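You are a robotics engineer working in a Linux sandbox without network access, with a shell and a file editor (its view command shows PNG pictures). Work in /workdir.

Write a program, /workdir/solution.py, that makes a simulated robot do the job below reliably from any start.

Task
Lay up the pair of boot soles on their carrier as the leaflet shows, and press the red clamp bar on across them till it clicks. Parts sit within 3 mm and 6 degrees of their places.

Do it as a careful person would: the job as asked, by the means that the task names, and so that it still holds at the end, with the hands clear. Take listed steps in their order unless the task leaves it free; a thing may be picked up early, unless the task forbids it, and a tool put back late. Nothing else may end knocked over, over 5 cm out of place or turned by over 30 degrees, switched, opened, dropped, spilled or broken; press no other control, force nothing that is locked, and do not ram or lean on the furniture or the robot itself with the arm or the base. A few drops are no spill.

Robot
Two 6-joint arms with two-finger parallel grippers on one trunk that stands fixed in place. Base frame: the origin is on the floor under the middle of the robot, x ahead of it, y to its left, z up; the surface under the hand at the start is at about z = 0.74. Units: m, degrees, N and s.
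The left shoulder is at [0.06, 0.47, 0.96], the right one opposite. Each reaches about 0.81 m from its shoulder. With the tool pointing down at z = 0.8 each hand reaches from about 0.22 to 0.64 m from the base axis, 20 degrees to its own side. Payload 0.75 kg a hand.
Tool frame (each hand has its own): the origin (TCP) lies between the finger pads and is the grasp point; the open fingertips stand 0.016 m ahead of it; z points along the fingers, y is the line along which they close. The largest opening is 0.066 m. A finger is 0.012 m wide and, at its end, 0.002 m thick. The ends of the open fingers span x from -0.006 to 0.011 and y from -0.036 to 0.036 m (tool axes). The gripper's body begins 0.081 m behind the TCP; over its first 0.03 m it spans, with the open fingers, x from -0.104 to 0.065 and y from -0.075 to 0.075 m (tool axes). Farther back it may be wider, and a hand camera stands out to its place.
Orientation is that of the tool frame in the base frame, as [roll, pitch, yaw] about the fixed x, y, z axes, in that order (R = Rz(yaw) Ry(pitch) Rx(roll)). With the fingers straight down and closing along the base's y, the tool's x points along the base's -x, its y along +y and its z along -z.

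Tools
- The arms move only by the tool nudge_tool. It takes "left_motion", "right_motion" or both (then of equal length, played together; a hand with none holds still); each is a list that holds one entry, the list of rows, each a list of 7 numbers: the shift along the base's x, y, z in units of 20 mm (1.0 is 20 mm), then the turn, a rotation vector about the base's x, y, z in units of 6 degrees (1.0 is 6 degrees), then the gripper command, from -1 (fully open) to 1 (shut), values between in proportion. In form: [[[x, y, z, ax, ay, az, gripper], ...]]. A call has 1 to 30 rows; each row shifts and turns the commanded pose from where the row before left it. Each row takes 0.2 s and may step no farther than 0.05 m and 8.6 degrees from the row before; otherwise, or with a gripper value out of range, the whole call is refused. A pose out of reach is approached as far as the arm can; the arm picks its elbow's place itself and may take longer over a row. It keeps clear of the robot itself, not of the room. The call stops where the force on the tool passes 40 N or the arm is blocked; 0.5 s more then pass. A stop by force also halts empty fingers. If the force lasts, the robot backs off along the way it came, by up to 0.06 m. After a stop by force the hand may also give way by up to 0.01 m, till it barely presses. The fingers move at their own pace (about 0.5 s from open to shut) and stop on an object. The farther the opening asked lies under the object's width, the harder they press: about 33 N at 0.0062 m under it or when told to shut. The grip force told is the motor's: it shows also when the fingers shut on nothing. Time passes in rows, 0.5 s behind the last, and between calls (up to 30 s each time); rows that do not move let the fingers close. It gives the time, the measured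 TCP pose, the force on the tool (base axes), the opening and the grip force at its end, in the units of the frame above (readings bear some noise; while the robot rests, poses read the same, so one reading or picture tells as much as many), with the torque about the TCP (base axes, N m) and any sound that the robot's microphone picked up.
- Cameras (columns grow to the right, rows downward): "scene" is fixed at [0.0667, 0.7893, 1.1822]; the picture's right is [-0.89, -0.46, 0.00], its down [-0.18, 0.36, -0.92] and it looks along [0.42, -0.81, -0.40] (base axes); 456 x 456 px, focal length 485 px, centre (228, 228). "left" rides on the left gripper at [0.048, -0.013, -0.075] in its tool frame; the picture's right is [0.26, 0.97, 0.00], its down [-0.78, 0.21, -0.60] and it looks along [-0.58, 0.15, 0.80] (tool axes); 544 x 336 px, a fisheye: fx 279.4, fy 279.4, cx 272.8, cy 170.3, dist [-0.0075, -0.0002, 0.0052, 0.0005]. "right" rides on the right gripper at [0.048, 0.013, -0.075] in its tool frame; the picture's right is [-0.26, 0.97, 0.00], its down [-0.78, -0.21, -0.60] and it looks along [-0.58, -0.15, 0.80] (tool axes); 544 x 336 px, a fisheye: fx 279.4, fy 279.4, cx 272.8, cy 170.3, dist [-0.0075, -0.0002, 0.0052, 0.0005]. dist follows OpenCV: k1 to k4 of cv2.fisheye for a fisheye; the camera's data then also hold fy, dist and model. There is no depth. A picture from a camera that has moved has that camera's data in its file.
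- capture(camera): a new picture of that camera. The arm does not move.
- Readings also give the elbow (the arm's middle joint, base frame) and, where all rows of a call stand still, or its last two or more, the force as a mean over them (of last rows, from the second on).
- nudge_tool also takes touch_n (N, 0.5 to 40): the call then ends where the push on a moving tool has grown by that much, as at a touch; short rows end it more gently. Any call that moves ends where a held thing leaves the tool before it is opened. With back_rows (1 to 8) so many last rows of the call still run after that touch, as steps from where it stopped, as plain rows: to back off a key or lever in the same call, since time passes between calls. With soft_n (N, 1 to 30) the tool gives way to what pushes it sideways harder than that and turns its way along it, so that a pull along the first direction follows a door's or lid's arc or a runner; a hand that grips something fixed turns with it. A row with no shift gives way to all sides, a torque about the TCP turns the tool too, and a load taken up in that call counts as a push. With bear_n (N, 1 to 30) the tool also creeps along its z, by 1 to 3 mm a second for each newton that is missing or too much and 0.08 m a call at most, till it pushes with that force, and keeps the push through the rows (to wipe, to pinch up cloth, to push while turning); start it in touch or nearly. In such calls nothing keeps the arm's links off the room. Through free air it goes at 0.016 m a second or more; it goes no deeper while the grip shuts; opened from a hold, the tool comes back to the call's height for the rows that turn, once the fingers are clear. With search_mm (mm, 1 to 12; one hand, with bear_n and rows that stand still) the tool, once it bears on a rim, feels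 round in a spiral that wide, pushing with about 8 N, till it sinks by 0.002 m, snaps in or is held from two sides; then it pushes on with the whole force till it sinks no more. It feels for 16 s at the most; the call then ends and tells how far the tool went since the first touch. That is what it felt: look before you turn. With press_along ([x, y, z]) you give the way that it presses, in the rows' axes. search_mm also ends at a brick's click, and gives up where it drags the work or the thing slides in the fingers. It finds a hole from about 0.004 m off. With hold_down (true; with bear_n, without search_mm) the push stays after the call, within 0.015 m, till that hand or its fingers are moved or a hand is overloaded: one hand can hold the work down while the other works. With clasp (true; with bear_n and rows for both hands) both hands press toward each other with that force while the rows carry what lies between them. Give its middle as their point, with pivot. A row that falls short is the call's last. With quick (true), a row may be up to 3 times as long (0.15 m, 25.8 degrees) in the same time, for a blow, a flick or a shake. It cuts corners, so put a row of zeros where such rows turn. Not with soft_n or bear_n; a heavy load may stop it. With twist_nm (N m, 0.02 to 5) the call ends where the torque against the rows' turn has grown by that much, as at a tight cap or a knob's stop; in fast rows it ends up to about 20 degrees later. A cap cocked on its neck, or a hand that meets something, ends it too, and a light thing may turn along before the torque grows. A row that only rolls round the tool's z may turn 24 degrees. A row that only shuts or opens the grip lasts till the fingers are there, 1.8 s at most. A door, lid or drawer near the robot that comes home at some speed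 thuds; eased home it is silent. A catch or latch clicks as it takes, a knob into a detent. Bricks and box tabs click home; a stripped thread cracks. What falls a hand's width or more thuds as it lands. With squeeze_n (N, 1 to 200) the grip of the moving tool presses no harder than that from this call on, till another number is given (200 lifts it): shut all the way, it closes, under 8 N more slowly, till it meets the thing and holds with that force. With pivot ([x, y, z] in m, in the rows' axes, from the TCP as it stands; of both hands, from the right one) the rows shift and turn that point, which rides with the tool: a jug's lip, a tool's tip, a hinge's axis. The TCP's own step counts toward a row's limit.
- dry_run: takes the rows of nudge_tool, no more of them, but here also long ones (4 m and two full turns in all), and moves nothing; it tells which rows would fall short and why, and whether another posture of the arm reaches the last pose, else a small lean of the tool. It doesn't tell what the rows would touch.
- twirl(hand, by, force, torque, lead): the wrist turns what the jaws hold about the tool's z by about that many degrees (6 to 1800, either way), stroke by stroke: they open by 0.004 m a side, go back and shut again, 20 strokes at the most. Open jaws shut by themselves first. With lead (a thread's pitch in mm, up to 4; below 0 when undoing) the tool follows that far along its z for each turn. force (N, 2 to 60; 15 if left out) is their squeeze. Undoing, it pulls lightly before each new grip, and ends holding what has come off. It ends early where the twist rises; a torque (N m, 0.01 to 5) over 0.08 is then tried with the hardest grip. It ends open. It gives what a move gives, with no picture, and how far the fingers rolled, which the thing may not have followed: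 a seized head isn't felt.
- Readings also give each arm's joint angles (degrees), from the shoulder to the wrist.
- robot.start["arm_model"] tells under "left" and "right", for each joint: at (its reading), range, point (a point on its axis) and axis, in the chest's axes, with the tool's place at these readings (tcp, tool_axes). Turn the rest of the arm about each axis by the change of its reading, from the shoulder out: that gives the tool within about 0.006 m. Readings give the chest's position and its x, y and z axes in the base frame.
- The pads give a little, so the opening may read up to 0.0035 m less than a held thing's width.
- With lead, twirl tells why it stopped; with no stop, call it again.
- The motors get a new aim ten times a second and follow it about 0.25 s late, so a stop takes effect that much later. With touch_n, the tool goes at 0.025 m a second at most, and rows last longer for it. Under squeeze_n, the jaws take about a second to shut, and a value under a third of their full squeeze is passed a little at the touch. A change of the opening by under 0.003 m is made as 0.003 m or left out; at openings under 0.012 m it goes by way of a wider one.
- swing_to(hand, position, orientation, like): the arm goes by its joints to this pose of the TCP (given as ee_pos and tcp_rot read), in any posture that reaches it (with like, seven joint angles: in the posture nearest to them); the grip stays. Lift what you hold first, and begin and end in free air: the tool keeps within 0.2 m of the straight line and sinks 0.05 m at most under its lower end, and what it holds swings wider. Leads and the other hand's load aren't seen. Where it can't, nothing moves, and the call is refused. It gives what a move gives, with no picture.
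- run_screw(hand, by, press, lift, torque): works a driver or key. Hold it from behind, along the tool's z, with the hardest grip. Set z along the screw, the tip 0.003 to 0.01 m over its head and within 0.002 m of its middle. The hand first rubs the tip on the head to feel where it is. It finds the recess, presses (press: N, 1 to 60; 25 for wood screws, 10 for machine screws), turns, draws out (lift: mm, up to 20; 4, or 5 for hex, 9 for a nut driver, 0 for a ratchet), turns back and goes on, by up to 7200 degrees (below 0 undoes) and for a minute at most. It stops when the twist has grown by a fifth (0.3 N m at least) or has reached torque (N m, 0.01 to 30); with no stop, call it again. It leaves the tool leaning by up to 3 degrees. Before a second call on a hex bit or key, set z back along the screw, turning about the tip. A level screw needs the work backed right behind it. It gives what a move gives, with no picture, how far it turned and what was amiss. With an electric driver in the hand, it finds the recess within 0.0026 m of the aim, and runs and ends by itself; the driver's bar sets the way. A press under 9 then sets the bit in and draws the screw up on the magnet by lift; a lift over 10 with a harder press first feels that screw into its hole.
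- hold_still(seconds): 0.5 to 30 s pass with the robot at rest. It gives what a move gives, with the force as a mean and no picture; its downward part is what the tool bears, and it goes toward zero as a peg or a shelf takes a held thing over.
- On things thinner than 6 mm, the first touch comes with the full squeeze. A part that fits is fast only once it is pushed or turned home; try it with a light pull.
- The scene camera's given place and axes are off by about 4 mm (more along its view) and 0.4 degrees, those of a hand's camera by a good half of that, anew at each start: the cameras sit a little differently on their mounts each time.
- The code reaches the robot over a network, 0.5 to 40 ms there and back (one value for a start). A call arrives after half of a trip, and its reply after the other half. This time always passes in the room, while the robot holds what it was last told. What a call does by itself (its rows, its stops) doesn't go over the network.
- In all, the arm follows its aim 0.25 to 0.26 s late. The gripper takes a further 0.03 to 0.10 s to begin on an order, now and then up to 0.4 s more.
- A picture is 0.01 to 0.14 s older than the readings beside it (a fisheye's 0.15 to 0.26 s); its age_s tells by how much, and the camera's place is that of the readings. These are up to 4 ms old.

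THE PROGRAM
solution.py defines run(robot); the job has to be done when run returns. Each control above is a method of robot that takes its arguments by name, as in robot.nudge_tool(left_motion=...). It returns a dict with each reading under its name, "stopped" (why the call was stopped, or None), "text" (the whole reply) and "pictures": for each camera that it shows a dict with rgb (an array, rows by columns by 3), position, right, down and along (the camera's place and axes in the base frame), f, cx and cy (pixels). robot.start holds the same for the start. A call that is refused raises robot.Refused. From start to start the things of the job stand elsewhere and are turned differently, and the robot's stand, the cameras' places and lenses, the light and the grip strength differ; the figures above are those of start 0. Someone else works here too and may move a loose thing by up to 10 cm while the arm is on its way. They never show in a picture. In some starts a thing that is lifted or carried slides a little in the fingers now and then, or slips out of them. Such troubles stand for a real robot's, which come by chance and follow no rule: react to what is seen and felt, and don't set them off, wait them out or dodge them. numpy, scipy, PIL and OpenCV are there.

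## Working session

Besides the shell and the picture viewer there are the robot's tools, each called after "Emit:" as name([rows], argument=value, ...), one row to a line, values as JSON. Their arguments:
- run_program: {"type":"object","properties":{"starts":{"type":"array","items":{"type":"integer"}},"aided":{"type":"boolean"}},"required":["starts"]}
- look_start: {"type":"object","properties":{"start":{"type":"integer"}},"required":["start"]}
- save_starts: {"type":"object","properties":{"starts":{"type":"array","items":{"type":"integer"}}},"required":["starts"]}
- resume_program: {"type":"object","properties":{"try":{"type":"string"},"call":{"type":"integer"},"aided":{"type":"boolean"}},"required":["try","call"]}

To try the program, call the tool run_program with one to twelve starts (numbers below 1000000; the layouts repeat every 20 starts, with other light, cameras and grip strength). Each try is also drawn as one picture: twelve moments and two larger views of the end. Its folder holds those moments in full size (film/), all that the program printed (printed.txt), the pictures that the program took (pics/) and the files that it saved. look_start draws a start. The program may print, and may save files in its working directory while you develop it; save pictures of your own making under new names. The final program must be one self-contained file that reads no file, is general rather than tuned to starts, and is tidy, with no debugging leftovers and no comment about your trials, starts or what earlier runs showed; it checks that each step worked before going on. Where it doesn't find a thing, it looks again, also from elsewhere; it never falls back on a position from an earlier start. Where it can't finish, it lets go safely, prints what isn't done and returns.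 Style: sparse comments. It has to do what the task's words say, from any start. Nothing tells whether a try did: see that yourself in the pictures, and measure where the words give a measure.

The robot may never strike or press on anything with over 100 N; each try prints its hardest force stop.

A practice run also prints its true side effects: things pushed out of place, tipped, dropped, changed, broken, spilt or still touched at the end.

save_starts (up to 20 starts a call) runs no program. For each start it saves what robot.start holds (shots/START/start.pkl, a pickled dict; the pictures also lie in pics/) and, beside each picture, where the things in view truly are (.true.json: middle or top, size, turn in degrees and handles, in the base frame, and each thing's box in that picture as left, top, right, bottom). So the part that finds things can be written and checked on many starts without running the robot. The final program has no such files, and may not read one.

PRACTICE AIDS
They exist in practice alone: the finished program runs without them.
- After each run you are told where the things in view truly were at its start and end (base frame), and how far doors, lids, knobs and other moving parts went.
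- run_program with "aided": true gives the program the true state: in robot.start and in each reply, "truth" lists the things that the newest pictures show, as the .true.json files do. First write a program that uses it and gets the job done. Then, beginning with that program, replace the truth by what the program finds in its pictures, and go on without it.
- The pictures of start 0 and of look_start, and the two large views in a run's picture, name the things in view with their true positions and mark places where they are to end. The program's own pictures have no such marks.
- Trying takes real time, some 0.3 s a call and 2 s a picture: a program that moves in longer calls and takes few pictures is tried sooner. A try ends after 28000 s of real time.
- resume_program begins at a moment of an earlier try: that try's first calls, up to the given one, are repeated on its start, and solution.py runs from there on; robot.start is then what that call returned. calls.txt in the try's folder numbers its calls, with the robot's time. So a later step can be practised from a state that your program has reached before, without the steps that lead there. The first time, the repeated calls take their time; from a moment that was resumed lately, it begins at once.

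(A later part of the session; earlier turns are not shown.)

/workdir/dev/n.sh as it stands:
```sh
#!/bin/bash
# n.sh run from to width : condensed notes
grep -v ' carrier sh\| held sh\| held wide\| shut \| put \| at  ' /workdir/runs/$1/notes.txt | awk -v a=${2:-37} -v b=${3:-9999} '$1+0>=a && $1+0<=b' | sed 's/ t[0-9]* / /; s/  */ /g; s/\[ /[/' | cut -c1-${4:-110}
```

```bash
cd /workdir && cat src/c_shapes.py src/e_colour.py src/f_plan.py
```

```text
# ---------------------------------------------------------------- shapes, each in its own frame with its underside at z = 0

TABLE, BOARD, SPACERS, PLATE, FLOOR, RIM, POST, PIN = 740.0, 749.0, 761.0, 750.5, 778.0, 782.0, 787.4, 798.3
SUNK = FLOOR - 6
SOLE = [(-149.8, 74.5), (-148.2, 61.8), (-142.6, 50.4), (-133.4, 41.4), (-120.9, 35.3), (-104.8, 32.1), (-83.3, 31.9), (-54.0, 34.5),
        (-30.7, 38.2), (-15.5, 38.6), (-1.6, 33.2), (16.4, 23.0), (35.7, 14.6), (55.1, 10.1), (76.4, 8.7), (96.7, 10.4), (113.7, 14.9),
        (127.6, 22.2), (138.3, 32.1), (145.6, 43.8), (148.8, 56.4), (147.6, 69.4), (142.2, 82.4), (133.1, 94.1), (120.3, 104.1),
        (103.6, 112.1), (83.6, 117.8), (62.8, 120.7), (41.4, 119.7), (9.8, 114.9), (-18.0, 112.5), (-46.8, 113.2), (-80.6, 115.9),
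        (-103.0, 116.0), (-119.5, 113.1), (-132.5, 107.1), (-142.0, 98.4), (-147.8, 87.4)]
HEEL_GROOVE = [(0, 33.67), (15.38, 33.81), (30.63, 31.9), (44.79, 26.1), (55.02, 14.85), (58.43, 0)]
TOE_GROOVE = [(0, 45.57), (15.28, 42.15), (29.88, 36.53), (42.66, 27.57), (51.91, 15.02), (55.82, 0)]
# x, y, z and yaw of each place in the left sole, in the carrier's frame; the right sole mirrors them
PLACES = {'heel cushion': (-104, 73.96, SUNK, 0), 'shank': (-22.06, 74.38, SUNK, -2.31), 'forefoot pad': (69.29, 64.26, SUNK, -7),
          'heel counter': (-83, 73.94, SUNK, 180), 'toe guard': (84.85, 62.44, SUNK, -6.49), 'insole': (0, 70, RIM, 0)}


def place(kind, side):
    if kind == 'clamp bar':
        return level(0, 0, POST, 90)
    x, y, z, yaw = PLACES[kind]
    return level(x, y * side, z, yaw * side)


def spline(points, count, closed=False, cut=0):
    P = np.vstack([points, points[:1]]) if closed else np.array(points, float)
    s = np.r_[0, np.cumsum(norm(np.diff(P, axis=0)))]
    P = CubicSpline(s, P, bc_type='periodic' if closed else 'not-a-knot')(np.linspace(0, s[-1], 600))
    s = np.r_[0, np.cumsum(norm(np.diff(P, axis=0)))]
    at = np.linspace(cut, s[-1] - cut, count, endpoint=not closed)
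    return np.stack([np.interp(at, s, c) for c in P.T], 1)


def horseshoe(half, count, cut=0):
    return spline(np.vstack([np.multiply(half, [1, -1]), half[-2::-1]]), count, cut=cut)


def circle(radius, count):
    a = np.linspace(0, 2 * np.pi, count, endpoint=False)
    return radius * np.c_[np.cos(a), np.sin(a)]


def trapezoid(length, rear, front, radius, count):
    V = np.array([(-length, -rear), (length, -front), (length, front), (-length, rear)]) / 2
    P = []
    for before, corner, after in zip(np.roll(V, 1, 0), V, np.roll(V, -1, 0)):
        u, v = unit(before - corner), unit(after - corner)
        half = np.arccos(u @ v) / 2
        a = np.arctan2(u[0], -u[1]) + np.linspace(0, np.pi - 2 * half, 12)
        P += list(corner + unit(u + v) * radius / np.sin(half) + radius * np.c_[np.cos(a), np.sin(a)])
    P = np.array(P + P[:1])
    s = np.r_[0, np.cumsum(norm(np.diff(P, axis=0)))]
    return np.stack([np.interp(np.linspace(0, s[-1], count, endpoint=False), s, c) for c in P.T], 1)


def tangents(P, closed=True):
    return unit(np.roll(P, -1, 0) - np.roll(P, 1, 0) if closed else np.gradient(P, axis=0, edge_order=2))


def normals(P, closed=True):
    return tangents(P, closed)[:, ::-1] * [1, -1]


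def lifted(P, z):
    return np.c_[P, np.broadcast_to(z, len(P))]


class Shape:
    """A plate, flat or bent: rings around its border, the way out of it there, and convex cells that fill it."""
    grain = 1

    def __init__(self, rings, out, cells, inside, outside):
        self.rings, self.out, self.cells, self.inside, self.outside = rings, out, cells, inside, outside
        self.along = tangents(rings.mean(1))
        self.points = np.vstack([rings[::2, 0], rings[::2, -1]])
        self.centre = (self.points.min(0) + self.points.max(0)) / 2
        self.foot = self.points[self.points[:, 2] < 0.01]

    def edges(self, eye):
        """Edge points, the way along and out of each, and its tone: 1 if lighter inside, -1 if darker, 0 if told by colour."""
        side = unit(np.cross(self.along, self.rings.mean(1) - eye))
        side *= np.sign((side * self.out).sum(1))[:, None]
        outermost = np.einsum('nij,nj->ni', self.rings, side).argmax(1)
        return self.rings[np.arange(len(side)), outermost], self.along, side, np.zeros(len(side))

    def hub(self, pinch):
        """The point about which it can turn in fingers that hold it at a spot."""
        return pinch

    def squashed(self, axis, width):
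        S = pose(np.eye(3) + (width / np.ptp(self.points @ axis) - 1) * np.outer(axis, axis), (0, 0, 0))
        return Shape(apply(S, self.rings), self.out, [apply(S, cell) for cell in self.cells], apply(S, self.inside), apply(S, self.outside))

    def sunk(self, depth):
        """What shows of it in a pocket."""
        shape = copy.copy(self)
        shape.rings = np.maximum(self.rings, [-np.inf, -np.inf, depth])
        shape.cells = [np.maximum(cell, [-np.inf, -np.inf, depth]) for cell in self.cells]
        return shape


def slab(outline, height, bevel, slices=1):
    n = normals(outline)
    rings = np.stack([lifted(outline - n * inset, z) for inset, z in ((bevel, 0), (0, bevel), (0, height - bevel), (bevel, height))], 1)
    cuts = np.linspace(outline[:, 0].min(), outline[:, 0].max(), slices + 1)
    slack = norm(outline[1] - outline[0])
    cells = [rings[(outline[:, 0] > a - slack) & (outline[:, 0] < b + slack)].reshape(-1, 3) for a, b in zip(cuts, cuts[1:])]
    return Shape(rings, lifted(n, 0), cells, lifted(np.vstack([outline - n * 2.5, outline - n * 6]), height), lifted(outline + n * 6, height))


class Wall(Shape):
    def __init__(self, groove, offset, thickness, flare, cut, heights, bow, pale):
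        u = np.linspace(-1, 1, 49)
        curve = horseshoe(groove, len(u), cut)
        n = normals(curve, False)
        self.base = curve + n * (offset + thickness / 2 + bow[0] * u ** 2 + bow[1] * u ** 4)[:, None]
        self.normal, self.flare = n, flare
        self.height = CubicSpline(np.linspace(-1, 1, 9), np.r_[heights[::-1], heights[1:]])(u)

        def sheet(share, out=0):
            return lifted(self.base + n * (out + flare * self.height * share)[:, None], self.height * share)

        rise = np.linspace(0.1, 0.9, 18)
        faces = [np.vstack([sheet(0, d), [sheet(s, d)[-1] for s in rise], sheet(1, d)[::-1], [sheet(s, d)[0] for s in rise[::-1]]])
                 for d in (-thickness / 2, thickness / 2)]
        ends, up = lifted(tangents(curve, False), 0), np.tile([0, 0, 1], (len(u), 1))
        out = np.vstack([-up, [ends[-1]] * len(rise), up, [-ends[0]] * len(rise)])
        corners = np.stack([sheet(s, d) for s in (0, 1) for d in (-thickness / 2, thickness / 2)], 1)
        cells = [corners[k:k + 3].reshape(-1, 3) for k in range(0, len(u) - 1, 2)]
        inside = np.vstack([sheet(s)[1:-1] for s in (0.15, 0.5, 0.85)])
        outside = np.vstack([sheet(0.15, 12), sheet(0.15, -12), sheet(0.85, 12), sheet(0.85, -12), sheet(1) + [0, 0, 10]])
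        super().__init__(np.stack(faces, 1), out, cells, inside, outside)
        self.rings = np.maximum(self.rings, [-np.inf, -np.inf, 2 * pale])
        self.grain = 1 if pale else 0.5
        self.pale, self.top, self.shown = pale, out[:, 2] > 0, np.ones(len(out), bool)
        tips, way, across = [0, -1] * 4, tangents(sheet(1), False), lifted(n, 0)
        self.band = (np.vstack([sheet(1, -thickness / 2)[1:-1], sheet(1, thickness / 2)[1:-1], sheet(1)[tips]]),
                     np.vstack([way[1:-1], way[1:-1], across[tips]]),
                     np.vstack([-across[1:-1], across[1:-1], way[tips] * np.tile([[-1], [1]], (4, 1))]))

    def edges(self, eye):
        """From near by, the top shows as a band: lighter than the wall's faces and, on a dark wall, darker than what lies behind."""
        edges = super().edges(eye)
        if norm(eye) > 260:
            return [a[self.shown] for a in edges]
        X, _, out = self.band
        tone = self.pale | ((unit(eye - X) * out).sum(1) > 0.08)
        return [np.concatenate([a[self.shown & ~self.top], b]) for a, b in zip(edges, (*self.band, tone))]

    def hub(self, pinch):
        k = norm(self.base - pinch[:2]).argmin().clip(3, len(self.base) - 4)
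        radius = norm(self.base[k + 3] - self.base[k - 3]) / norm(self.normal[k + 3] - self.normal[k - 3])
        return pinch - np.r_[self.normal[k], 0] * min(radius, 120)

    def sunk(self, depth):
        shape = copy.copy(self)
        shape.shown = self.rings[:, 0, 2] > depth + 4
        return shape


def insole(side):
    sole = spline(SOLE, 200, True)
    outline = (sole - normals(sole) * 8.85 - [0, PLACES['insole'][1]]) * [1, side]
    return slab(outline[::side], 5, 0.3, 24)


SHAPES = {'heel cushion': slab(circle(18.5, 60), 10, 0.7), 'shank': slab(trapezoid(89.3, 17.4, 17.4, 5.8, 110), 10, 0.7),
          'forefoot pad': slab(trapezoid(51.4, 41.5, 59.5, 10.2, 96), 10, 0.7), 'clamp bar': slab(trapezoid(210, 24, 24, 1, 180), 14, 0.5),
          'heel counter': Wall(HEEL_GROOVE, 0.89, 2.2, 0.071, 2.1, [52.9, 50.9, 45, 36.6, 25], (0.1, -0.72), True),
          'toe guard': Wall(TOE_GROOVE, 1.1, 2.0, 0.047, 0.85, [34.6, 33.5, 30.25, 26, 18.9], (0.45, -0.7), False),
          'left insole': insole(1), 'right insole': insole(-1)}


class Carrier:
    """The edges of both soles; each is lighter on its inner side."""
    cells, grain = (), 1

    def __init__(self):
        self.sole = spline(SOLE, 200, True)
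        self.pockets = {'heel cushion': circle(19.5, 40), 'shank': trapezoid(91.13, 19.23, 19.23, 6.8, 70),
                        'forefoot pad': trapezoid(53.1, 43.1, 61.44, 11.05, 60)}
        curves = [(np.eye(4), lifted(self.sole, RIM), normals(self.sole), False)]
        curves += [(place(kind, 1), lifted(P, 6), -normals(P), False) for kind, P in self.pockets.items()]
        for kind, half in (('heel counter', HEEL_GROOVE), ('toe guard', TOE_GROOVE)):
            P = horseshoe(half, 50, 2)
            curves.append((place(kind, 1), lifted(P, 6), normals(P, False), True))
        both = lambda parts: np.vstack([np.vstack(parts) * [1, side, 1] for side in (1, -1)])
        self.points = both([apply(T, P) for T, P, _, _ in curves])
        self.out = both([lifted(n, 0) @ T[:3, :3].T for T, _, n, _ in curves])
        self.groove = np.tile(np.concatenate([[groove] * len(P) for _, P, _, groove in curves]), 2)
        self.centre = np.array([0, 0, FLOOR])
        self.inside = both([lifted(self.sole - normals(self.sole) * 14, RIM)])
        self.outside = both([lifted(self.sole + normals(self.sole) * 7, RIM)])

    def edges(self, eye):
        sight = eye - self.points
        seen = ~self.groove | ((sight * self.out).sum(1) < 0.85 * sight[:, 2])
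        return self.points[seen], np.cross([0, 0, 1], self.out[seen]), self.out[seen], np.ones(seen.sum())


CARRIER = Carrier()
FINGERTIP = np.array([2.4, 0, 17.3])
# one finger in the tool's frame, y counted from its pad
WEDGE = np.array([(7.2, 0.2, 17.6), (7.8, 2, 17.6), (-2.5, 0.2, 17.6), (-3, 2, 17.6), (19.3, 27.4, -40), (21, 6.5, -47), (-29.8, 7.9, -60), (-24, 28, -60)])
BOSS = np.array([(x, y, z) for y in (6.3, 26.5) for x, z in [*(circle(9, 12) + [20.5, -51]), (22, -74), (-24, -74), (-24, -58)]])


def fingers(cell, opening):
    return [(cell + [0, opening / 2, 0]) * [1, side, 1] for side in (1, -1)]


class Fingers:
    """The straight edges of the open fingers."""
    cells, grain = (), 1
    centre = FINGERTIP

    def __init__(self, opening):
        lines = [(WEDGE[a], WEDGE[b], np.linspace(lo, hi, n), out) for a, b, lo, hi, n, out in
                 ((1, 4, 0.04, 0.6, 24, (1, 0, 0)), (2, 6, 0.04, 0.75, 24, (0, -1, 0)), (0, 2, 0.25, 0.75, 6, (0, -1, 1)))]
        self.points = np.vstack(fingers(np.vstack([a + (b - a) * t[:, None] for a, b, t, _ in lines]), opening))
        self.along = np.vstack(fingers(np.vstack([[unit(b - a)] * len(t) for a, b, t, _ in lines]), 0))
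        self.out = np.vstack(fingers(np.vstack([[out] * len(t) for _, _, t, out in lines]), 0))

    def edges(self, eye):
        return self.points, self.along, self.out, -np.ones(len(self.out))


def likeness(rgb, name):
    r, g, b = np.moveaxis(np.log(rgb + 6), -1, 0)
    light, red, blue = np.exp((r + g + b) / 3), r - g, b - g
    return {'light': lambda: ramp(np.log(light), 3.4, 5.3),
            'blue': lambda: ramp(blue - red, 0.25, 0.6) * ramp(blue, 0.08, 0.22) * ramp(light, 60, 95),
            'yellow': lambda: ramp(blue, -0.28, -0.55) * ramp(red, 0.32, 0.2),
            'orange': lambda: ramp(red, 0.16, 0.32) * ramp(blue, -0.15, -0.35),
            'teal': lambda: ramp(red, -0.3, -0.6) * ramp(blue, 0.25, 0.12),
            'red': lambda: ramp(red, 0.3, 0.7) * ramp(blue, -0.3, -0.15),
            'white': lambda: ramp(np.hypot(red - 0.01, blue + 0.03), 0.17, 0.07) * ramp(light, 50, 75),
            'black': lambda: np.maximum(ramp(np.hypot(red + 0.01, blue - 0.02), 0.22, 0.08) * ramp(light, 190, 80), ramp(light, 60, 35))}[name]()


# ---------------------------------------------------------------- room for the hand


def cloud(cells, spacing):
    """Points along the edges and diagonals of convex cells."""
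    P = []
    for cell in cells:
        a, b = (cell[k] for k in np.triu_indices(len(cell), 1))
        P.append((a + (b - a) * np.linspace(0, 1, 40)[:, None, None]).reshape(-1, 3))
    P = np.vstack(P)
    return P[np.unique(np.round(P / spacing), axis=0, return_index=True)[1]]


def box(x, y, z):
    return np.stack(np.meshgrid(x, y, z), -1).reshape(-1, 3).astype(float)


FINGER = np.vstack([WEDGE, cloud([WEDGE], 6), cloud([BOSS], 16)])
BODY = [box((-20, 20), (-75, 75), (-81, -111)), box((30, 66), (-35, 35), (-68, -111)), box((-104, -60), (-25, 25), (-93, -111))]
BODY = np.vstack(BODY + [cloud(BODY, 22)])


def hand_points(opening):
    return np.vstack(fingers(FINGER, opening) + [BODY])


class Relief:
    """Height of whatever stands at each spot, from polygons with their heights."""
    CELL, CORNER, SIZE = 2, np.array([-200, -900]), (900, 640)

    def __init__(self, patches, ground):
        self.maps = {0: np.full(self.SIZE, ground, np.float32)}
        for height, polygon in sorted(patches, key=lambda patch: patch[0]):
            cv2.fillPoly(self.maps[0], [((polygon[:, :2] - self.CORNER) / self.CELL * 16).astype(np.int32)], float(height), 8, 4)

    def clearance(self, X, margin=0):
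        """How far the lowest of some points lies over all that is within a margin of it."""
        if margin not in self.maps:
            self.maps[margin] = cv2.dilate(self.maps[0], cv2.getStructuringElement(cv2.MORPH_ELLIPSE, (margin // self.CELL * 2 + 1,) * 2))
        j, i = np.moveaxis(np.rint((X[..., :2] - self.CORNER) / self.CELL).astype(int), -1, 0)
        return (X[..., 2] - self.maps[margin][i.clip(0, self.SIZE[0] - 1), j.clip(0, self.SIZE[1] - 1)]).min(-1)


def patches(cells, T):
    placed = [apply(T, cell).astype(np.float32) for cell in cells]
    return [(P[:, 2].max(), cv2.convexHull(P[:, :2].copy())[:, 0]) for P in placed]


def fixtures(carrier, desk):
    """The carrier, and room left for the leaflet and other things that lie behind and beside the boards."""
    inner = CARRIER.sole - normals(CARRIER.sole) * 3.5
    rim = np.vstack([CARRIER.sole, CARRIER.sole[:1], inner[:1], inner[::-1]])
    own = [(z, P * [1, side]) for side in (1, -1) for z, P in ((FLOOR, CARRIER.sole), (RIM, rim))]
    own += [(PLATE, trapezoid(330, 270, 270, 1, 200)), (POST + 1, circle(9.5, 16)), (PIN, circle(4.5, 12))]
    strip = lambda x, y0, y1: np.array([(x, y0), (900, y0), (900, y1), (x, y1)])
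    others = [(760 + 1.3 * k, strip(235 + k, -300, 200)) for k in range(0, 180, 15)] + [(790, strip(235, -700, 700))]
    others += [(815, strip(-300, 530 * side, 900 * side)) for side in (1, -1)]
    return [(z, apply(T, lifted(P, 0))) for T, flat in ((carrier, own), (desk, others)) for z, P in flat]


def strain(hand, T):
    """How near a pose of the tool takes the joints to their limits; infinite where it is out of reach."""
    _, upper, elbow, forearm, pitch, roll = np.moveaxis(ik(hand, T)[0], -1, 0)
    near = np.array([ramp(upper, 55, 67), ramp(elbow - KINK, 40, 10), ramp(abs(forearm), 80, 150),
                     ramp(pitch, 30, 10), ramp(pitch, 105, 120), ramp(abs(roll), 148, 168)])
    return np.where((near >= 1).any(0), np.inf, (near ** 2).sum(0))


def awkwardness(hand, tools, opening, relief):
    """Cost of working at each of some poses of the tool."""
    cost = strain(hand, tools) + strain(hand, shift(z=45) @ tools)
    able = np.isfinite(cost)
    X = apply(tools[able], hand_points(opening))
    tight, loose = relief.clearance(X, 2), relief.clearance(X, 6)
    cost[able] += np.select([tight < -16, tight < -1.5], [np.inf, 12 - tight], ramp(loose, 0, -6)) + 2 * ramp(relief.clearance(X[:, -len(BODY):], 6), 15, 0)
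    return cost


# ---------------------------------------------------------------- the parts and how to hold them

# colour, width between the fingers, depth of the seat, play in it, turns that leave the part alike
KINDS = {'heel cushion': ('blue', 38, 6, 1.0, range(0, 360, 15)), 'shank': ('yellow', 18, 6, 1.1, (0, 180)),
         'forefoot pad': ('orange', 55, 6, 1.0, (0,)), 'heel counter': ('white', 3, 6, 1.6, (0,)), 'toe guard': ('black', 3, 6, 1.6, (0,)),
         'insole': ('teal', 57, 0, 1.5, (0,)), 'clamp bar': ('red', 24, PIN - POST, 3.0, (0, 180))}
# where the left insole's waist can lie, with the insole across both soles between the post and the walls
CROSSINGS = [(-47, -10, 89), (-46, 0, 89), (-45, 10, 89), (-45, 20, 89), (-45, 40, 87), (-46, 60, 87), (45, 0, -91), (47, -20, -89)]


def pinches(kind, side, shape):
    """Frames whose y is a line to close along and whose origin is for the lowest corner of the fingers, with their costs."""
    if isinstance(shape, Wall):
        found = []
        for k in range(6, 43, 3):
            n, z = np.r_[shape.normal[k], 0], max(shape.height[k] - 15, 12)
            up, along = unit(n * shape.flare + [0, 0, 1]), np.cross([0, 0, 1], n)
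            found.append((pose(np.c_[along, np.cross(up, along), up], np.r_[shape.base[k], z] + n * shape.flare * z), ((k - 24) / 24) ** 2))
        return found
    return {'heel cushion': [(level(0, 0, 5.2, yaw), 0) for yaw in range(0, 180, 15)],
            'shank': [(level(x, 0, 5.2, 0), (x / 25) ** 2) for x in range(-30, 31, 10)],
            'forefoot pad': [(level(0, 0, 5.2, 90), 0)] + [
                (level(15.5 - 17.6 * np.tan(np.radians(abs(yaw))), 0, 5.2, yaw), (yaw / 18) ** 2) for yaw in (-24, -17, -10, 10, 17, 24)],
            'insole': [(level(x, y * side, z, yaw * side), yaw / 10 + (z == 0)) for x, y, yaw in ((-22, 5.6, 0), (-34, 5.1, 3)) for z in (0, -2.7)],
            'clamp bar': [(level(x, 0, 4, 0), (x / 45) ** 2) for x in range(-60, 61, 20)]}[kind]


class Part:
    def __init__(self, kind, side):
        self.kind, self.side = kind, side
        self.name = {1: 'left ', -1: 'right ', 0: ''}[side] + kind
        self.shape = SHAPES.get(self.name) or SHAPES[kind]
        self.colour, self.width, self.depth, self.play, self.turns = KINDS[kind]
        self.opening = min(self.width + 15, 66)
        self.place = place(kind, side)
        self.pose, self.seated = None, False
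        self.grasps, self.costs = self.ways_to_hold()

    def ways_to_hold(self):
        """Poses of the tool in the part's frame. Those cost least that give the hand's camera a full view from above."""
        frames, costs = map(np.array, zip(*pinches(self.kind, self.side, self.shape)))
        k, flip, lean = (a.ravel() for a in np.meshgrid(range(len(frames)), (0, 180), np.arange(-50, 46, 5)))
        tips = shift(-0.1 * lean, 0, 5 * abs(np.sin(np.radians(lean))))
        tools = frames[k] @ turn(2, flip) @ tips @ turn(1, lean) @ DOWN @ shift(*-FINGERTIP)
        X = apply(inv(tools), self.shape.points) - [47.7, 0, -74.8]
        ahead = np.degrees(np.arctan2(-X[..., 0], X[..., 2]))
        shown = ((ahead < 68) & ((ahead > 27) | (ahead > 5) & (abs(X[..., 1]) < self.width / 2 + 2))).mean(1)
        cost = costs[k] + ((lean - 20) / 40) ** 2 + (lean / 45) ** 2 + 2 * (1 - shown) ** 2
        cost += 6 * ramp(lean, 10, -10) * (self.kind == 'toe guard')
        free = Relief(patches(self.shape.cells, np.eye(4)), -99).clearance(apply(tools, hand_points(self.opening)), 2) > 0
        return tools[free], cost[free]

    def shun(self, grasp):
        self.costs = self.costs + 1.5 * ramp(norm(self.grasps[:, :3, 3] - grasp[:3, 3]) + 40 * norm(self.grasps[:, :3, 0] - grasp[:3, 0]), 30, 5)

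    def places(self, carrier):
        return carrier @ self.place @ turn(2, np.array(self.turns))


def stations(part, carrier, desk, relief):
    """Free spots where a part can be put down to be taken anew: on a board, or, for an insole, across the soles."""
    T = np.array([level(x, y * side, 0, yaw) for side in (1, -1) for x, y in ((-70, 195), (0, 195), (-60, 235), (0, 235), (60, 235), (-60, 285), (0, 285))
                  for yaw in range(0, 360, 30)]) @ shift(*-part.shape.centre[:2])
    top = lambda T, margin: -relief.clearance(apply(T, lifted(np.vstack([part.shape.points, part.shape.inside])[:, :2], 0)), margin)
    T = shift(z=BOARD) @ desk @ T[(top(desk @ T, 8) < BOARD + 2) & (abs(apply(T, part.shape.foot)[..., 1]).min(1) > 160)]
    if part.kind == 'insole':
        x, y, yaw = np.transpose(CROSSINGS)
        across = carrier @ level(x, y * part.side, 0, yaw * part.side) @ shift(22, -5.6 * part.side)
        T = np.vstack([T, shift(z=top(across, 0)) @ across])
    return T[T[:, 2, 3] < POST]


def plan(part, carrier, desk, relief, held=None, aside=False):
    """The cheapest hand and grasp, and where to take the part with them: to its place, or to a station on the way there."""
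    def costs(poses, hands=SIDE, grasps=part.grasps, own=part.costs / 2):
        tools = (poses[:, None] @ grasps).reshape(-1, 4, 4)
        return np.stack([awkwardness(hand, tools, part.opening, relief).reshape(len(poses), len(grasps)) + own for hand in hands], 1)

    goals, slack = part.places(carrier), shift(z=5 if held else 1.5)
    lands = slack @ goals
    first = ([held[0]], held[1][None], 0) if held else (list(SIDE), part.grasps, part.costs / 2)
    start = 0 if held else costs(part.pose[None])
    total = start + costs(lands, *first) + 100 * aside
    if total.min() > 4.5 + 2 * bool(held):
        halts = stations(part, carrier, desk, relief)
        take, leave = costs(halts), costs(slack @ halts)
        onward = (take + costs(lands).min(0)).min((1, 2), initial=np.inf) + 3
        onward = np.minimum(onward, (take + (leave + onward[:, None, None]).min(0, initial=np.inf)).min((1, 2), initial=np.inf) + 3)
        total = np.vstack([total, start + (costs(slack @ halts, *first) if held else leave) + onward[:, None, None]])
        goals = np.vstack([goals, halts])
    goal, hand, grasp = np.unravel_index(total.argmin(), total.shape)
    return total.min(), first[0][hand], first[1][grasp], goals[goal], goal < len(lands)
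```

```bash
cd /workdir && cat src/d_vision.py; cat dev/z8.py; cat dev/st.py; ls; ls tries 2>/dev/null | tail -20
```

```text
# ---------------------------------------------------------------- pictures


def mount(hand):
    s = SIDE[hand]
    return shift(47.7, -12.8 * s, -74.8) @ turn(2, -14.85 * s) @ turn(1, -36.64) @ turn(2, 90)


def ramp(value, zero, one):
    return np.clip((value - zero) / (one - zero), 0, 1)


def sample(image, uv):
    flat = np.clip(uv, -9, 9999).reshape(-1, 2).astype(np.float32)
    rows = np.resize(flat, (-(-len(flat) // 1024) or 1, 1024, 2))
    values = cv2.remap(image, rows, None, cv2.INTER_LINEAR, borderMode=cv2.BORDER_REPLICATE)
    return values.reshape(-1, *image.shape[2:])[:len(flat)].reshape(uv.shape[:-1] + image.shape[2:])


class View:
    """A hand camera's picture. Its pose, T, is the best estimate of the true one."""

    def __init__(self, picture, arm, white):
        self.hand, self.opening = arm.hand, arm.opening
        self.rgb = picture['rgb'].astype(np.float32)
        self.focal, self.middle, self.dist = np.array([picture['f'], picture['fy']]), np.array([picture['cx'], picture['cy']]), picture['dist']
        axes = Rotation.from_matrix(np.array([picture['right'], picture['down'], picture['along']]).T).as_matrix()
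        self.T = pose(axes, np.array(picture['position']) * 1000)
        self.q = arm.q + np.linalg.lstsq(jacobian(arm.hand, arm.q), gap_between(self.T @ inv(mount(arm.hand)), fk(arm.hand, arm.q)), rcond=None)[0]
        self.white = white
        self.frame = np.zeros(self.rgb.shape[:2], np.uint8)
        v, u = np.indices(self.frame.shape)
        self.frame[3:-3, 3:-3] = 1
        self.frame[np.hypot(u - self.middle[0], v - self.middle[1]) > 295] = 0
        self.free = self.frame
        self.likeness = {}

    def project(self, X, T=np.eye(4)):
        c = apply(inv(self.T) @ T, X)
        r = norm(c[..., :2]) + 1e-9
        a = np.minimum(np.arctan2(r, c[..., 2]), 1.6)
        return c[..., :2] * (a * np.polyval([*self.dist[::-1], 1], a * a) / r)[..., None] * self.focal + self.middle

    def paint(self, cells, T, grow=0, scale=1):
        mask = np.zeros(np.multiply(self.frame.shape, scale), np.uint8)
        for cell in cells:
            uv = (self.project(cell, T) + 0.5) * scale - 0.5
            cv2.fillConvexPoly(mask, cv2.convexHull((uv * 16).astype(np.int32)), 1, 8, 4)
        return cv2.dilate(mask, cv2.getStructuringElement(cv2.MORPH_ELLIPSE, (2 * grow + 1,) * 2)) if grow else mask

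    def hide_fingers(self, tool):
        cells = [(c[:, None] + (c - c[:, None]) * np.array([0, 0.25, 0.5])[:, None, None, None]).reshape(-1, 3) for c in fingers(WEDGE, self.opening)]
        self.free = self.frame & ~self.paint(cells, tool, 3) & ~self.paint(fingers(BOSS, self.opening), tool, 5) & 1

    def without(self, parts):
        """The pixels that show neither the fingers nor any of these parts."""
        mask = self.free
        for part in parts:
            mask = mask & ~self.paint(part.shape.cells, part.pose, 4) & 1
        return mask

    def colour(self, name):
        """How much each pixel looks like a thing of that colour, 0 to 1."""
        if name not in self.likeness:
            self.likeness[name] = likeness(cv2.GaussianBlur(self.rgb, (0, 0), 0.7) / self.white.astype(np.float32), name).astype(np.float32)
        return self.likeness[name]


def outline(view, shape, T, free):
    """The visible edge points of a shape, their pixels, and the outward normals and tones there."""
    X, along, out, tone = shape.edges(apply(inv(T), view.T[:3, 3]))
    uv = view.project(X, T)
    n = unit(view.project(X + along * 0.01, T) - uv)[:, ::-1] * [1, -1]
    spread = (n * (view.project(X + out * 0.01, T) - uv)).sum(1) * 100
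    n *= np.sign(spread)[:, None]
    seen = (sample(free, uv) > 0) & (abs(spread) > 0.4)
    if shape.cells:
        seen &= (tone != 0) | (sample(view.paint(shape.cells, T, scale=2), (uv + n * 1.5) * 2 + 0.5) == 0)
    return X[seen], uv[seen], n[seen], tone[seen, None]


def find_edges(view, colour, uv, n, tone, reach):
    """Offset along each normal to the likeliest edge, and whether there is one."""
    s = np.arange(-reach - 2.5, reach + 2.6, 0.5)
    line = uv[:, None] + n[:, None] * s[:, None]
    slope = gaussian_filter1d(sample(view.rgb, line), 1.2, axis=1, order=1) * 2
    like = sample(view.colour(colour), line)
    strength = np.where(tone, -tone * slope.mean(2), norm(slope) / 1.7)
    worth = np.where(tone, 1, 0.15 + np.clip(np.roll(like, 4, 1) - np.roll(like, -4, 1), 0, 1))
    peak = (strength > np.roll(strength, 1, 1)) & (strength >= np.roll(strength, -1, 1)) & (strength > 2.5) & (abs(s) <= reach)
    score = np.where(peak, worth * np.sqrt(abs(strength)) * np.exp(-1.5 * (s / reach) ** 2), 0)
    k = score.argmax(1).clip(1, len(s) - 2)
    a, b, c = (strength[np.arange(len(k)), k + d] for d in (-1, 0, 1))
    return s[k] + (0.25 * (a - c) / np.minimum(a - 2 * b + c, -1e-6)).clip(-0.5, 0.5), score.max(1) > 0


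class Fit:
    """Pose of a shape refined on its edges in some views. A prior is a pose and its spread in the axes of a frame."""

    def __init__(self, views, shape, colour, T, spread, prior=None, frame=None, free=None):
        prior = T if prior is None else prior
        frame = pose(np.eye(3), apply(prior, shape.centre)) if frame is None else frame
        free = free or [view.free for view in views]
        stiffness = np.diag(1 / np.square(spread))
        self.T = T
        for reach in np.maximum(np.array([6, 5, 4, 3, 2, 2]) * shape.grain, 2):
            away = gap_between(inv(frame) @ self.T @ inv(prior) @ frame, np.eye(4))
            H, b, misses = stiffness.copy(), -stiffness @ away, []
            for view, mask in zip(views, free):
                X, uv, n, tone = outline(view, shape, self.T, mask)
                if len(X) < 3:
                    continue
                offset, found = find_edges(view, colour, uv, n, tone, reach)
                X = apply(inv(frame) @ self.T, X)
                G = np.stack([((view.project(X + d * 0.01, frame) - uv) * n).sum(1) * 100 for d in np.eye(3)], 1)
                J = np.hstack([G, np.radians(np.cross(X, G))])
                weight = found / (1 + (offset / (0.25 * reach)) ** 2) / (0.4 * reach) ** 2
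                H += J.T * weight @ J
                b += J.T * weight @ offset
                misses += list(np.where(found, abs(offset), 9))
            self.T = frame @ twist(np.linalg.solve(H, b)) @ inv(frame) @ self.T
        self.count = len(misses)
        self.share = np.sum(np.exp(-0.5 * np.square(np.divide(misses, 0.8 if len(views) == 1 else 1.3)))) / (self.count + 5)
        self.covariance = inv(H)


JITTER = np.vstack([np.zeros(6), np.random.default_rng(0).normal(size=(200, 6))])


def lock(views, shape, colour, T, span, spread, frame=None, free=None, tries=3):
    """Search the poses within a span of T for the shape's contrast, and refine the best of them."""
    frame = pose(np.eye(3), apply(T, shape.centre)) if frame is None else frame
    free = free or [view.free for view in views]
    moved = lambda d: frame @ shift(*d.T[:3]) @ turn(0, d.T[3]) @ turn(1, d.T[4]) @ turn(2, d.T[5]) @ inv(frame) @ T
    likes = [cv2.GaussianBlur(np.dstack([view.colour(colour), view.colour('light')]), (0, 0), 1.5 * shape.grain) for view in views]

    def contrast(d, about):
        score = -0.5 * np.square(d / spread).sum(1)
        for view, mask, like in zip(views, free, likes):
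            X, _, n, tone = (a[::len(a) // 200 + 1] for a in outline(view, shape, about, mask))
            uv, n = view.project(X, moved(d)), 2.5 * shape.grain * n
            step = np.tanh(3 / shape.grain * (sample(like, uv - n) - sample(like, uv + n)))
            score += (np.where(tone.T, tone.T * step[..., 1], step[..., 0]) * sample(mask, uv)).sum(1)
        return score

    grid = np.stack(np.meshgrid(*[np.linspace(-s, s, 2 * int(min(np.ceil(s / 2), 6)) + 1) for s in span]), -1).reshape(-1, 6)
    score, fits = contrast(grid, T), []
    for _ in range(tries):
        best = grid[score.argmax()]
        score[abs(grid - best).max(1) < 3.1] = -np.inf
        for scale in (1, 1, 0.6, 0.4) * (shape.grain < 1):
            near = best + JITTER * scale * np.minimum(spread, 2) / 1.5
            best = near[contrast(near, moved(best)).argmax()]
        fits.append(Fit(views, shape, colour, moved(best), spread, T, frame, free))
        if fits[-1].share > 0.8 or np.isinf(score).all():
            break
    return max(fits, key=lambda fit: fit.share)


def search(views, free, shape, colour, z, box, yaws, count=2, cell=2.5):
    """Level poses at height z, anywhere in a box of the table, at which all views show the shape's colour and none around it."""
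    x, y = np.meshgrid(np.arange(box[0], box[1], cell), np.arange(box[2], box[3], cell), indexing='ij')
    points = np.vstack([shape.inside, shape.outside])
    weights = np.r_[np.full(len(shape.inside), 1 / len(shape.inside)), np.full(len(shape.outside), -1 / len(shape.outside))]
    floors = np.round((points[:, 2] - points[0, 2]) / 8) * 8 + points[0, 2]
    centre = shape.centre * [1, 1, 0]
    half = int(norm(points[:, :2] - centre[:2]).max() / cell) + 2
    scores = np.zeros((len(yaws),) + x.shape, np.float32)
    for floor in np.unique(floors):
        uvs = [view.project(np.stack([x, y, np.full_like(x, z + floor)], -1)) for view in views]
        like = np.array([sample(view.colour(colour), uv) for view, uv in zip(views, uvs)])
        seen = np.array([sample(mask, uv) for mask, uv in zip(free, uvs)]) > 0
        layer = np.where(seen.any(0), (np.where(seen, like, 9).min(0) + (like * seen).sum(0) / np.maximum(seen.sum(0), 1)) / 2, 0.2)
        for score, yaw in zip(scores, yaws):
            kernel = np.zeros((2 * half + 1,) * 2, np.float32)
            i, j, _ = (np.round(apply(turn(2, yaw), points[floors == floor] - centre) / cell).astype(int) + half).T
            np.add.at(kernel, (i, j), weights[floors == floor])
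            score += cv2.filter2D(layer.astype(np.float32), -1, kernel)
    found = []
    for _ in range(count):
        k, i, j = np.unravel_index(scores.argmax(), scores.shape)
        found.append((scores[k, i, j], level(x[i, j], y[i, j], z, yaws[k]) @ shift(*-centre)))
        scores[abs(wrap(np.array(yaws) - yaws[k])) < 35, max(i - 5, 0):i + 6, max(j - 5, 0):j + 6] = -9
    return found


def covered(view, shape, colour, T, free):
    """The likeness of each pixel that the shape would fill."""
    return view.colour(colour)[(view.paint(shape.cells, T) & free).view(bool)]


def tumble(views, free, shape, colour, T):
    """The pose about where T is, however tilted, in which the shape covers most of its colour."""
    random, middle = np.random.default_rng(0), shift(*shape.centre)
    scored = lambda P: (sum((covered(view, shape, colour, P, mask) - 0.45).sum() for view, mask in zip(views, free)), P)
    pool = [scored(T)]
    for scale in np.geomspace(1, 0.05, 16):
        pool += [scored(P @ middle @ twist(random.normal(size=6) * scale * np.repeat([8, 30], 3)) @ inv(middle))
                 for _, P in pool for _ in range(120 // len(pool))]
        pool = sorted(pool, key=lambda entry: -entry[0])[:8]
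    T = pool[0][1]
    return T if T[2, 2] > 0 or isinstance(shape, Wall) else T @ middle @ turn(0, 180) @ inv(middle)


# ---------------------------------------------------------------- where the arms and the carrier truly are


class Calibration:
    """Kalman filter over each arm's joint offsets, flex and camera mount, and the carrier's x, y and yaw."""
    SPREAD = [2, 2, 2, 3, 3, 3] + [0.08, 0.15, 0.5, 1.0] + [0.2, 0.2, 0.2, 0.3, 0.3, 0.3]

    def __init__(self):
        self.x = np.zeros(2 * len(self.SPREAD) + 3)
        self.P = np.diag(np.square(self.SPREAD * 2 + [0, 0, 0]))
        self.mounts, self.mounted = {hand: mount(hand) for hand in SIDE}, dict.fromkeys(SIDE, False)

    def block(self, hand):
        return np.arange(len(self.SPREAD)) + len(self.SPREAD) * (hand == 'right')

    def offsets(self, hand, q, x=None):
        own = (self.x if x is None else x)[self.block(hand)]
        return own[:6] + np.r_[0, own[6:10], 0] * (gravity(hand, q) - [0, 8, 4, 0, 0, 0])

    def tool(self, hand, q, x=None):
        return fk(hand, q + self.offsets(hand, q, x))

    def mount(self, hand, x=None):
        return shift(*FINGERTIP) @ twist((self.x if x is None else x)[self.block(hand)][10:]) @ shift(*-FINGERTIP) @ self.mounts[hand]

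    def camera(self, view, x=None):
        return self.tool(view.hand, view.q, x) @ self.mount(view.hand, x)

    def reading(self, hand, q):
        """What the joints read when they truly stand at q."""
        return q - self.offsets(hand, q - self.offsets(hand, q))

    def carrier(self, x=None):
        a, b, yaw = (self.x if x is None else x)[-3:]
        return level(a, b, 0, yaw)

    def loosen(self, mm, T=None):
        if T is not None:
            self.x[-3:] = T[0, 3], T[1, 3], heading(T)
        self.P[-3:, -3:] += np.diag([mm, mm, mm / 4]) ** 2

    def update(self, view, fit):
        """Take in a fit of the carrier in a view."""
        seen, middle = inv(view.T) @ fit.T, shift(*CARRIER.centre)
        miss = lambda x: gap_between(self.camera(view, x) @ seen @ middle, self.carrier(x) @ middle)
        noise = 4 * fit.covariance + np.diag([0.4] * 3 + [0.1] * 3) ** 2
        x = self.x.copy()
        for _ in range(2):
            r = miss(x)
            H = np.zeros((6, len(x)))
            for k in [*self.block(view.hand), -3, -2, -1]:
                H[:, k] = (r - miss(x + np.eye(len(x))[k] * 1e-3)) * 1e3
            K = self.P @ H.T @ inv(H @ self.P @ H.T + noise)
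            x = self.x + K @ (r + H @ (x - self.x))
        self.x, self.P = x, self.P - K @ H @ self.P
        self.P = (self.P + self.P.T) / 2
        view.T = self.camera(view)
        view.carrier = view.T @ seen
exec(open('/workdir/dev/replay.py').read().split("if __name__")[0])
keep={}
def patch(G):
    d=G['Job'].draw_carrier
    def dc(s): keep['ins']=[p.pose.copy() for p in s.parts[10:12]]; keep['c']=s.cal.carrier(); d(s)
    G['Job'].draw_carrier=dc
G,N=replay('020_start24',396,patch=patch,want=range(386,397)); job=G['job']; globals().update({k:v for k,v in G.items() if k not in('run','note')})
bar=job.parts[-1]; print('desk',job.desk[:2,3],heading(job.desk),'after survey',keep['c'][:2,3],heading(keep['c']),'now',job.cal.carrier()[:2,3],heading(job.cal.carrier()),'bar',bar.pose[:3,3],heading(bar.pose))
R=job.relief(bar); tools=bar.pose@bar.grasps
print(np.isfinite(strain('right',tools)).sum(),R.clearance(apply(tools,hand_points(39)),2).max())
ims=[]
for v in list({id(n['view']):n['view'] for n in N if n['view'] is not None}.values())[:3]:
    x,y=np.meshgrid(np.arange(-200,200,.6),np.arange(120,-120,-.6)); im=sample(v.rgb.astype(np.float32),v.project(np.stack([x,y,0*x],-1),keep['ins'][0]))[...,::-1].astype(np.uint8).copy()
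    for u in SHAPES['left insole'].foot: cv2.circle(im,(int((u[0]+200)/.6),int((120-u[1])/.6)),1,(255,0,255),-1)
    ims.append(im)
cv2.imwrite('/workdir/v/a.png',mont(ims,3))
"""replay; cache the notes with views and the truth"""
exec(open('/workdir/dev/replay.py').read().split("if __name__")[0])
import os
def cached(rn):
    f=f'/tmp/cache_{rn}.pkl'
    if os.path.exists(f): return pickle.load(open(f,'rb'))
    out=[]; log=pickle.load(open(f'/workdir/runs/{rn}/log.pkl','rb')); views={}
    def patch(G):
        old=G['note']
        def note(what,view,fit,shape,free,data):
            job=G['job']; k=job.robot.k; h=job.hold
            out.append(dict(call=k,what=what,data=data if what!='TROUBLE' else str(data),T=fit and fit.T,share=fit and fit.share,truth=log[k][2].get('truth',[]),C=job.cal.carrier(),
                part=h and h.part.name,pose=h and h.part.pose,grasp=h and h.grasp,hand=view.hand if view else h and h.hand,viewT=view and view.T,tool=view and job.cal.tool(view.hand,view.q)))
        G['note']=note
        pic=G['Job'].picture
        def picture(s,hand):
            v=pic(s,hand); views[s.robot.k]=v; return v
        G['Job'].picture=picture
    replay(rn,patch=patch)
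    V={k:{a:(b.astype(np.uint8) if a=='rgb' else {} if a=='likeness' else b) for a,b in v.__dict__.items()} for k,v in views.items()}
    pickle.dump((out,V),open(f,'wb')); return out,V
def current():
    G={}; exec(''.join(open(f).read() for f in sorted(glob.glob('/workdir/src/[a-y]_*.py'))),G); G['note']=lambda *a:None; G.pop('run'); return G
def mkview(d):
    v=View.__new__(View); v.__dict__=dict(d,rgb=d['rgb'].astype(np.float32),likeness={}); return v
if __name__=='__main__':
    for rn in sys.argv[1:]: cached(rn)
build.sh
dev
kin0.py
pics
runs
shots
solution.py
src
start0
v
```

```bash
cd /workdir && cat dev/replay.py dev/tplan.py dev/s.py dev/rec.py; ls runs; dev/n.sh 020_start24 380 400 170
```

```text
"""replay a run through its own solution.py (or the current sources) and collect the notes with views"""
import sys,pickle,glob,cv2,numpy as np
exec(open('/workdir/dev/mont.py').read())
class End(BaseException): pass
class Fake:
    class Refused(Exception): pass
    def __init__(s,run,stop):
        s.dir=glob.glob(f'/workdir/runs/{run}')[0]; s.log=pickle.load(open(s.dir+'/log.pkl','rb')); s.start=s.log[0][2]; s.k=0; s.stop=stop
        s.files=sorted((f for f in glob.glob(s.dir+'/pics/*.png') if not f.split('/')[-1].startswith('000')),key=lambda f:int(f.split('/')[-1].split('_')[0]))[-sum(l[0]=='capture' for l in s.log):]
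    def __getattr__(s,name):
        def call(**kw):
            s.k+=1
            if s.k>=len(s.log) or s.k>s.stop: raise End
            n,k,r=s.log[s.k]
            if n!=name: print('diverged at',s.k,n,name); raise End
            if isinstance(r,str): raise s.Refused(r)
            return dict(r,pictures={c:dict(p,rgb=cv2.imread(s.files.pop(0))[...,::-1].copy()) for c,p in r.get('pictures',{}).items()})
        return call
def replay(run,stop=10**9,current=False,patch=None,want=None):
    G={}; F=Fake(run,stop); N=[]
    src=''.join(open(f).read() for f in sorted(glob.glob('/workdir/src/[a-y]_*.py'))) if current else open(F.dir+'/solution.py').read().split('\nimport pickle, traceback')[0]
    exec(compile(src,'sol','exec'),G)
    def note(what,view,fit,shape,free,data):
        if want is not None and F.k not in want: return
        if view is not None: import copy; view=copy.copy(view)
        N.append(dict(call=F.k,what=what,view=view,fit=fit,shape=shape,free=free,data=data))
    G['note']=note
    init=G['View'].__init__; old=[]
    def vinit(v,*a):
        init(v,*a); old.append(v)
        if len(old)>8: o=old.pop(0); o.likeness={}; o.rgb=o.rgb.astype(np.uint8)
    G['View'].__init__=vinit
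    if patch: patch(G)
    if 'SKIP' in open(F.dir+'/notes.txt').read():
        _lay=G['Job'].lay
        def lay(s,part):
            try: _lay(s,part)
            except G['Trouble'] as t: G['note']('SKIP',None,None,None,None,str(t))
        G['Job'].lay=lay
    G['job']=job=G['Job'](F)
    try: job.work()
    except End: pass
    except G['Trouble'] as e: print('Trouble',e)
    return G,N
def draw(G,n,fx=1.2,T=None):
    v=n['view']; im=v.rgb[...,::-1].copy(); im[n['free']==0]=im[n['free']==0]*.8+[0,0,30]
    im=cv2.resize(im.clip(0,255).astype(np.uint8),None,fx=fx,fy=fx,interpolation=cv2.INTER_CUBIC)
    for u in (G['outline'](v,n['shape'],n['fit'].T if T is None else T,n['free'])[1]+.5)*fx-.5: cv2.circle(im,(int(u[0]*16),int(u[1]*16)),10,(255,0,255),-1,cv2.LINE_AA,4)
    cv2.putText(im,'%d %s %.2f'%(n['call'],n['what'],n['fit'].share),(4,16),0,.55,(0,0,0),3); cv2.putText(im,'%d %s %.2f'%(n['call'],n['what'],n['fit'].share),(4,16),0,.55,(255,255,255),1)
    return im
np.set_printoptions(precision=2,suppress=True,linewidth=190)
if __name__=='__main__':
    want=[a.split(':') for a in sys.argv[2:]]
    G,N=replay(sys.argv[1],max(int(w[0]) for w in want),want=[int(w[0]) for w in want]); ims=[]
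    for w in want:
        c=[n for n in N if n['call']==int(w[0]) and n['view'] is not None and (w[1] in n['what'] if len(w)>1 else True)]
        ims.append(draw(G,c[-1]))
    cv2.imwrite('/workdir/v/a.png',mont(ims,min(3,len(ims))))
exec(open('/workdir/dev/lib.py').read())
def truth_layout(s):
    tr={}
    for f in glob.glob(f'/workdir/shots/{s}/**/*.true.json',recursive=True):
        d=json.load(open(f)); d=d if isinstance(d,list) else d.get('things',d)
        for t in d: tr[(t['name'],tuple(t['centre']))]=t
    c=[t for t in tr.values() if t['name']=='sole carrier'][0]; C=shift(c['centre'][0]*1000,c['centre'][1]*1000,0); out={}
    for t in tr.values():
        n=KIND.get(t['name'],t['name'])
        if n not in SHAPES: continue
        p=np.array(t['centre'])*1000; side='left ' if p[1]>C[1,3] else 'right '
        yaw=t['yaw']+90+(180 if n=='heel counter' else 0)+(-90 if n=='clamp bar' else 0)
        T=level(*p,yaw)@shift(*-SHAPES[n].centre); T[2,3]=SPACERS if 'insole' in n else BOARD
        out[n if 'insole' in n or 'bar' in n else side+n]=T
    return C,out
def lean(g): return np.degrees(np.arctan2(g[2,0],-g[2,2]))
if __name__=='__main__':
  parts=[Part(k,s) for k in PLACES for s in (1,-1)]+[Part('clamp bar',0)]
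  print([len(p.grasps) for p in parts],len(hand_points(20)))
  for a in sys.argv[1:]:
    s,pull=map(int,(a+':0').split(':')[:2]); D,tr=truth_layout(s); C=shift(-pull)@D; o=[]; t=time.time()
    for p in parts: p.pose=tr.get(p.name)
    for p in parts:
        if p.pose is None: o.append('?'); p.pose=C@p.place; continue
        R=Relief(fixtures(C,D)+[x for q in parts if q is not p and q.pose is not None for x in patches(q.shape.cells,q.pose)],BOARD); w=''
        for k in range(4):
            c,h,g,goal,final=plan(p,C,D,R)
            if k==0: w='%.1f'%c
            if not np.isfinite(c): break
            w+='%s%.0f'%(h[0],lean(g)); p.pose=goal
            if final: break
        o.append(w); p.pose=C@p.place
    print(s,C[:2,3].astype(int),' '.join(o),'%.0fs'%(time.time()-t),flush=True)
"""one line per part: plans, pokes, verdicts"""
import sys,re,glob
for a in sys.argv[1:]:
  for d in sorted(glob.glob('/workdir/runs/'+a)):
    print('==',d[14:]); line=''; pokes=0; cur=None
    for l in open(d+'/notes.txt'):
        w=l.split()
        if len(w)<3 or not w[0].isdigit(): print(l.rstrip()[:200]); continue
        k=w[2] if w[1][0]=='t' else w[1]
        if k=='poke': pokes+=1; continue
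        if k not in('plan','inspect','TROUBLE','TEXT','reach','pressed','post'): continue
        if pokes: line+=' p%d'%pokes; pokes=0
        if k=='plan':
            name=' '.join(w[3:-3])
            if name!=cur: line+=(' | ' if line else '')+w[0]+' '+''.join(x[:2] for x in name.split()); cur=name
            line+=' %s%s%s'%(w[-3][0],w[-1],'(%s)'%w[-2] if float(w[-2])>9 else '')
        elif k=='inspect':
            v=[float(x) for x in l[l.index('[')+1:l.index(']')].split()]
            line+=' i' if (v[0]**2+v[1]**2)**.5<1.7 and v[2]<1.6 and v[6]>.65 else ' i[%.1f %.1f %.1f w%.1f]'%(*v[:3],v[6])
        elif k=='TROUBLE': line+=' <%s %s>'%(w[0],'SLIP' if 'left the tool' in l else ' '.join(w[3:])[:60])
        elif k=='TEXT' and 'left the tool' not in l: line+=' {%s %s}'%(w[0],' '.join(w[2:])[:50])
        elif k in('reach','post'): line+=' | '+w[0]+' '+k
        elif k=='pressed': line+=' '+w[3]
    print(line)


import pickle, traceback
np.set_printoptions(precision=2,suppress=True,linewidth=200)
LOG=[]; NOTES=[]; CLOCK=[0,0]
def note(what,view,fit,shape,free,data):
    NOTES.append('%d t%.0f %s %s %s'%(CLOCK[1],CLOCK[0],what,'' if fit is None else 'sh%.2f n%d'%(fit.share,fit.count),data if not isinstance(data,tuple) else ' '.join(map(str,data))))
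class Recorder:
    def __init__(s,robot): s.robot=robot; s.start=robot.start; s.Refused=robot.Refused; LOG.append(('start',{},{k:v for k,v in robot.start.items() if k!='pictures'}))
    def __getattr__(s,name):
        def call(**kw):
            CLOCK[1]+=1
            try: r=getattr(s.robot,name)(**kw)
            except s.robot.Refused as e: LOG.append((name,kw,str(e))); NOTES.append('refused '+str(e)); raise
            CLOCK[0]=r.get('clock',CLOCK[0]); c=dict(r)
            c['pictures']={k:{a:b for a,b in p.items() if a!='rgb'} for k,p in r.get('pictures',{}).items()}
            if r.get('stopped') or r.get('heard'): NOTES.append('%d TEXT %s %s'%(CLOCK[1],r.get('stopped') or '',r.get('heard') or ''))
            LOG.append((name,kw,c)); return r
        return call
_run=run
def run(robot):
    try: _run(Recorder(robot))
    except Exception: NOTES.append(traceback.format_exc()); print(NOTES[-1][-200:])
    pickle.dump(LOG,open('log.pkl','wb')); open('notes.txt','w').write('\n'.join(NOTES)+'\n')
002_start0
003_start0
004_start0
005_start0
006_start0
006_start1
007_start0
007_start3
008_start0
009_start0
010_start0
011_start0
012_start21
012_start22
012_start25
012_start32
012_start37
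012_start39
013_start0
013_start1
013_start3
014_start0
014_start1
014_start3
015_start0
016_start0
016_start7
017_start0
017_start14
017_start3
017_start7
018_start0
018_start3
018_start7
019_start0
019_start14
019_start3
019_start5
019_start7
019_start8
020_start24
020_start37
385 left heel counter sh0.91 n125 [-0.33 0.5 -0.65 -0.6 -0.49 -0.89 0.91 0.78]
385 inspect [-0.33 0.5 -0.65 -0.6 -0.49 -0.89 0.91]
385 plan clamp bar left inf -50
392 clamp bar sh0.98 n497 [-2.12 -0.62 6.46 0.1 0.21 -2.32 0.98 0.23]
392 clamp bar sh0.98 n497 [0.38 -0.62 -2.53 0.1 0.21 -2.32 0.98 0.23]
392 clamp bar sh0.90 n495 [-10.18 1.6 6.4 0.1 0.2 -2.32 0.9 0.22]
396 clamp bar sh0.90 n334 [-0.49 0.3 0.44 0.95 0.03 0.13 0.9 1.08]
396 plan clamp bar left inf -50
```

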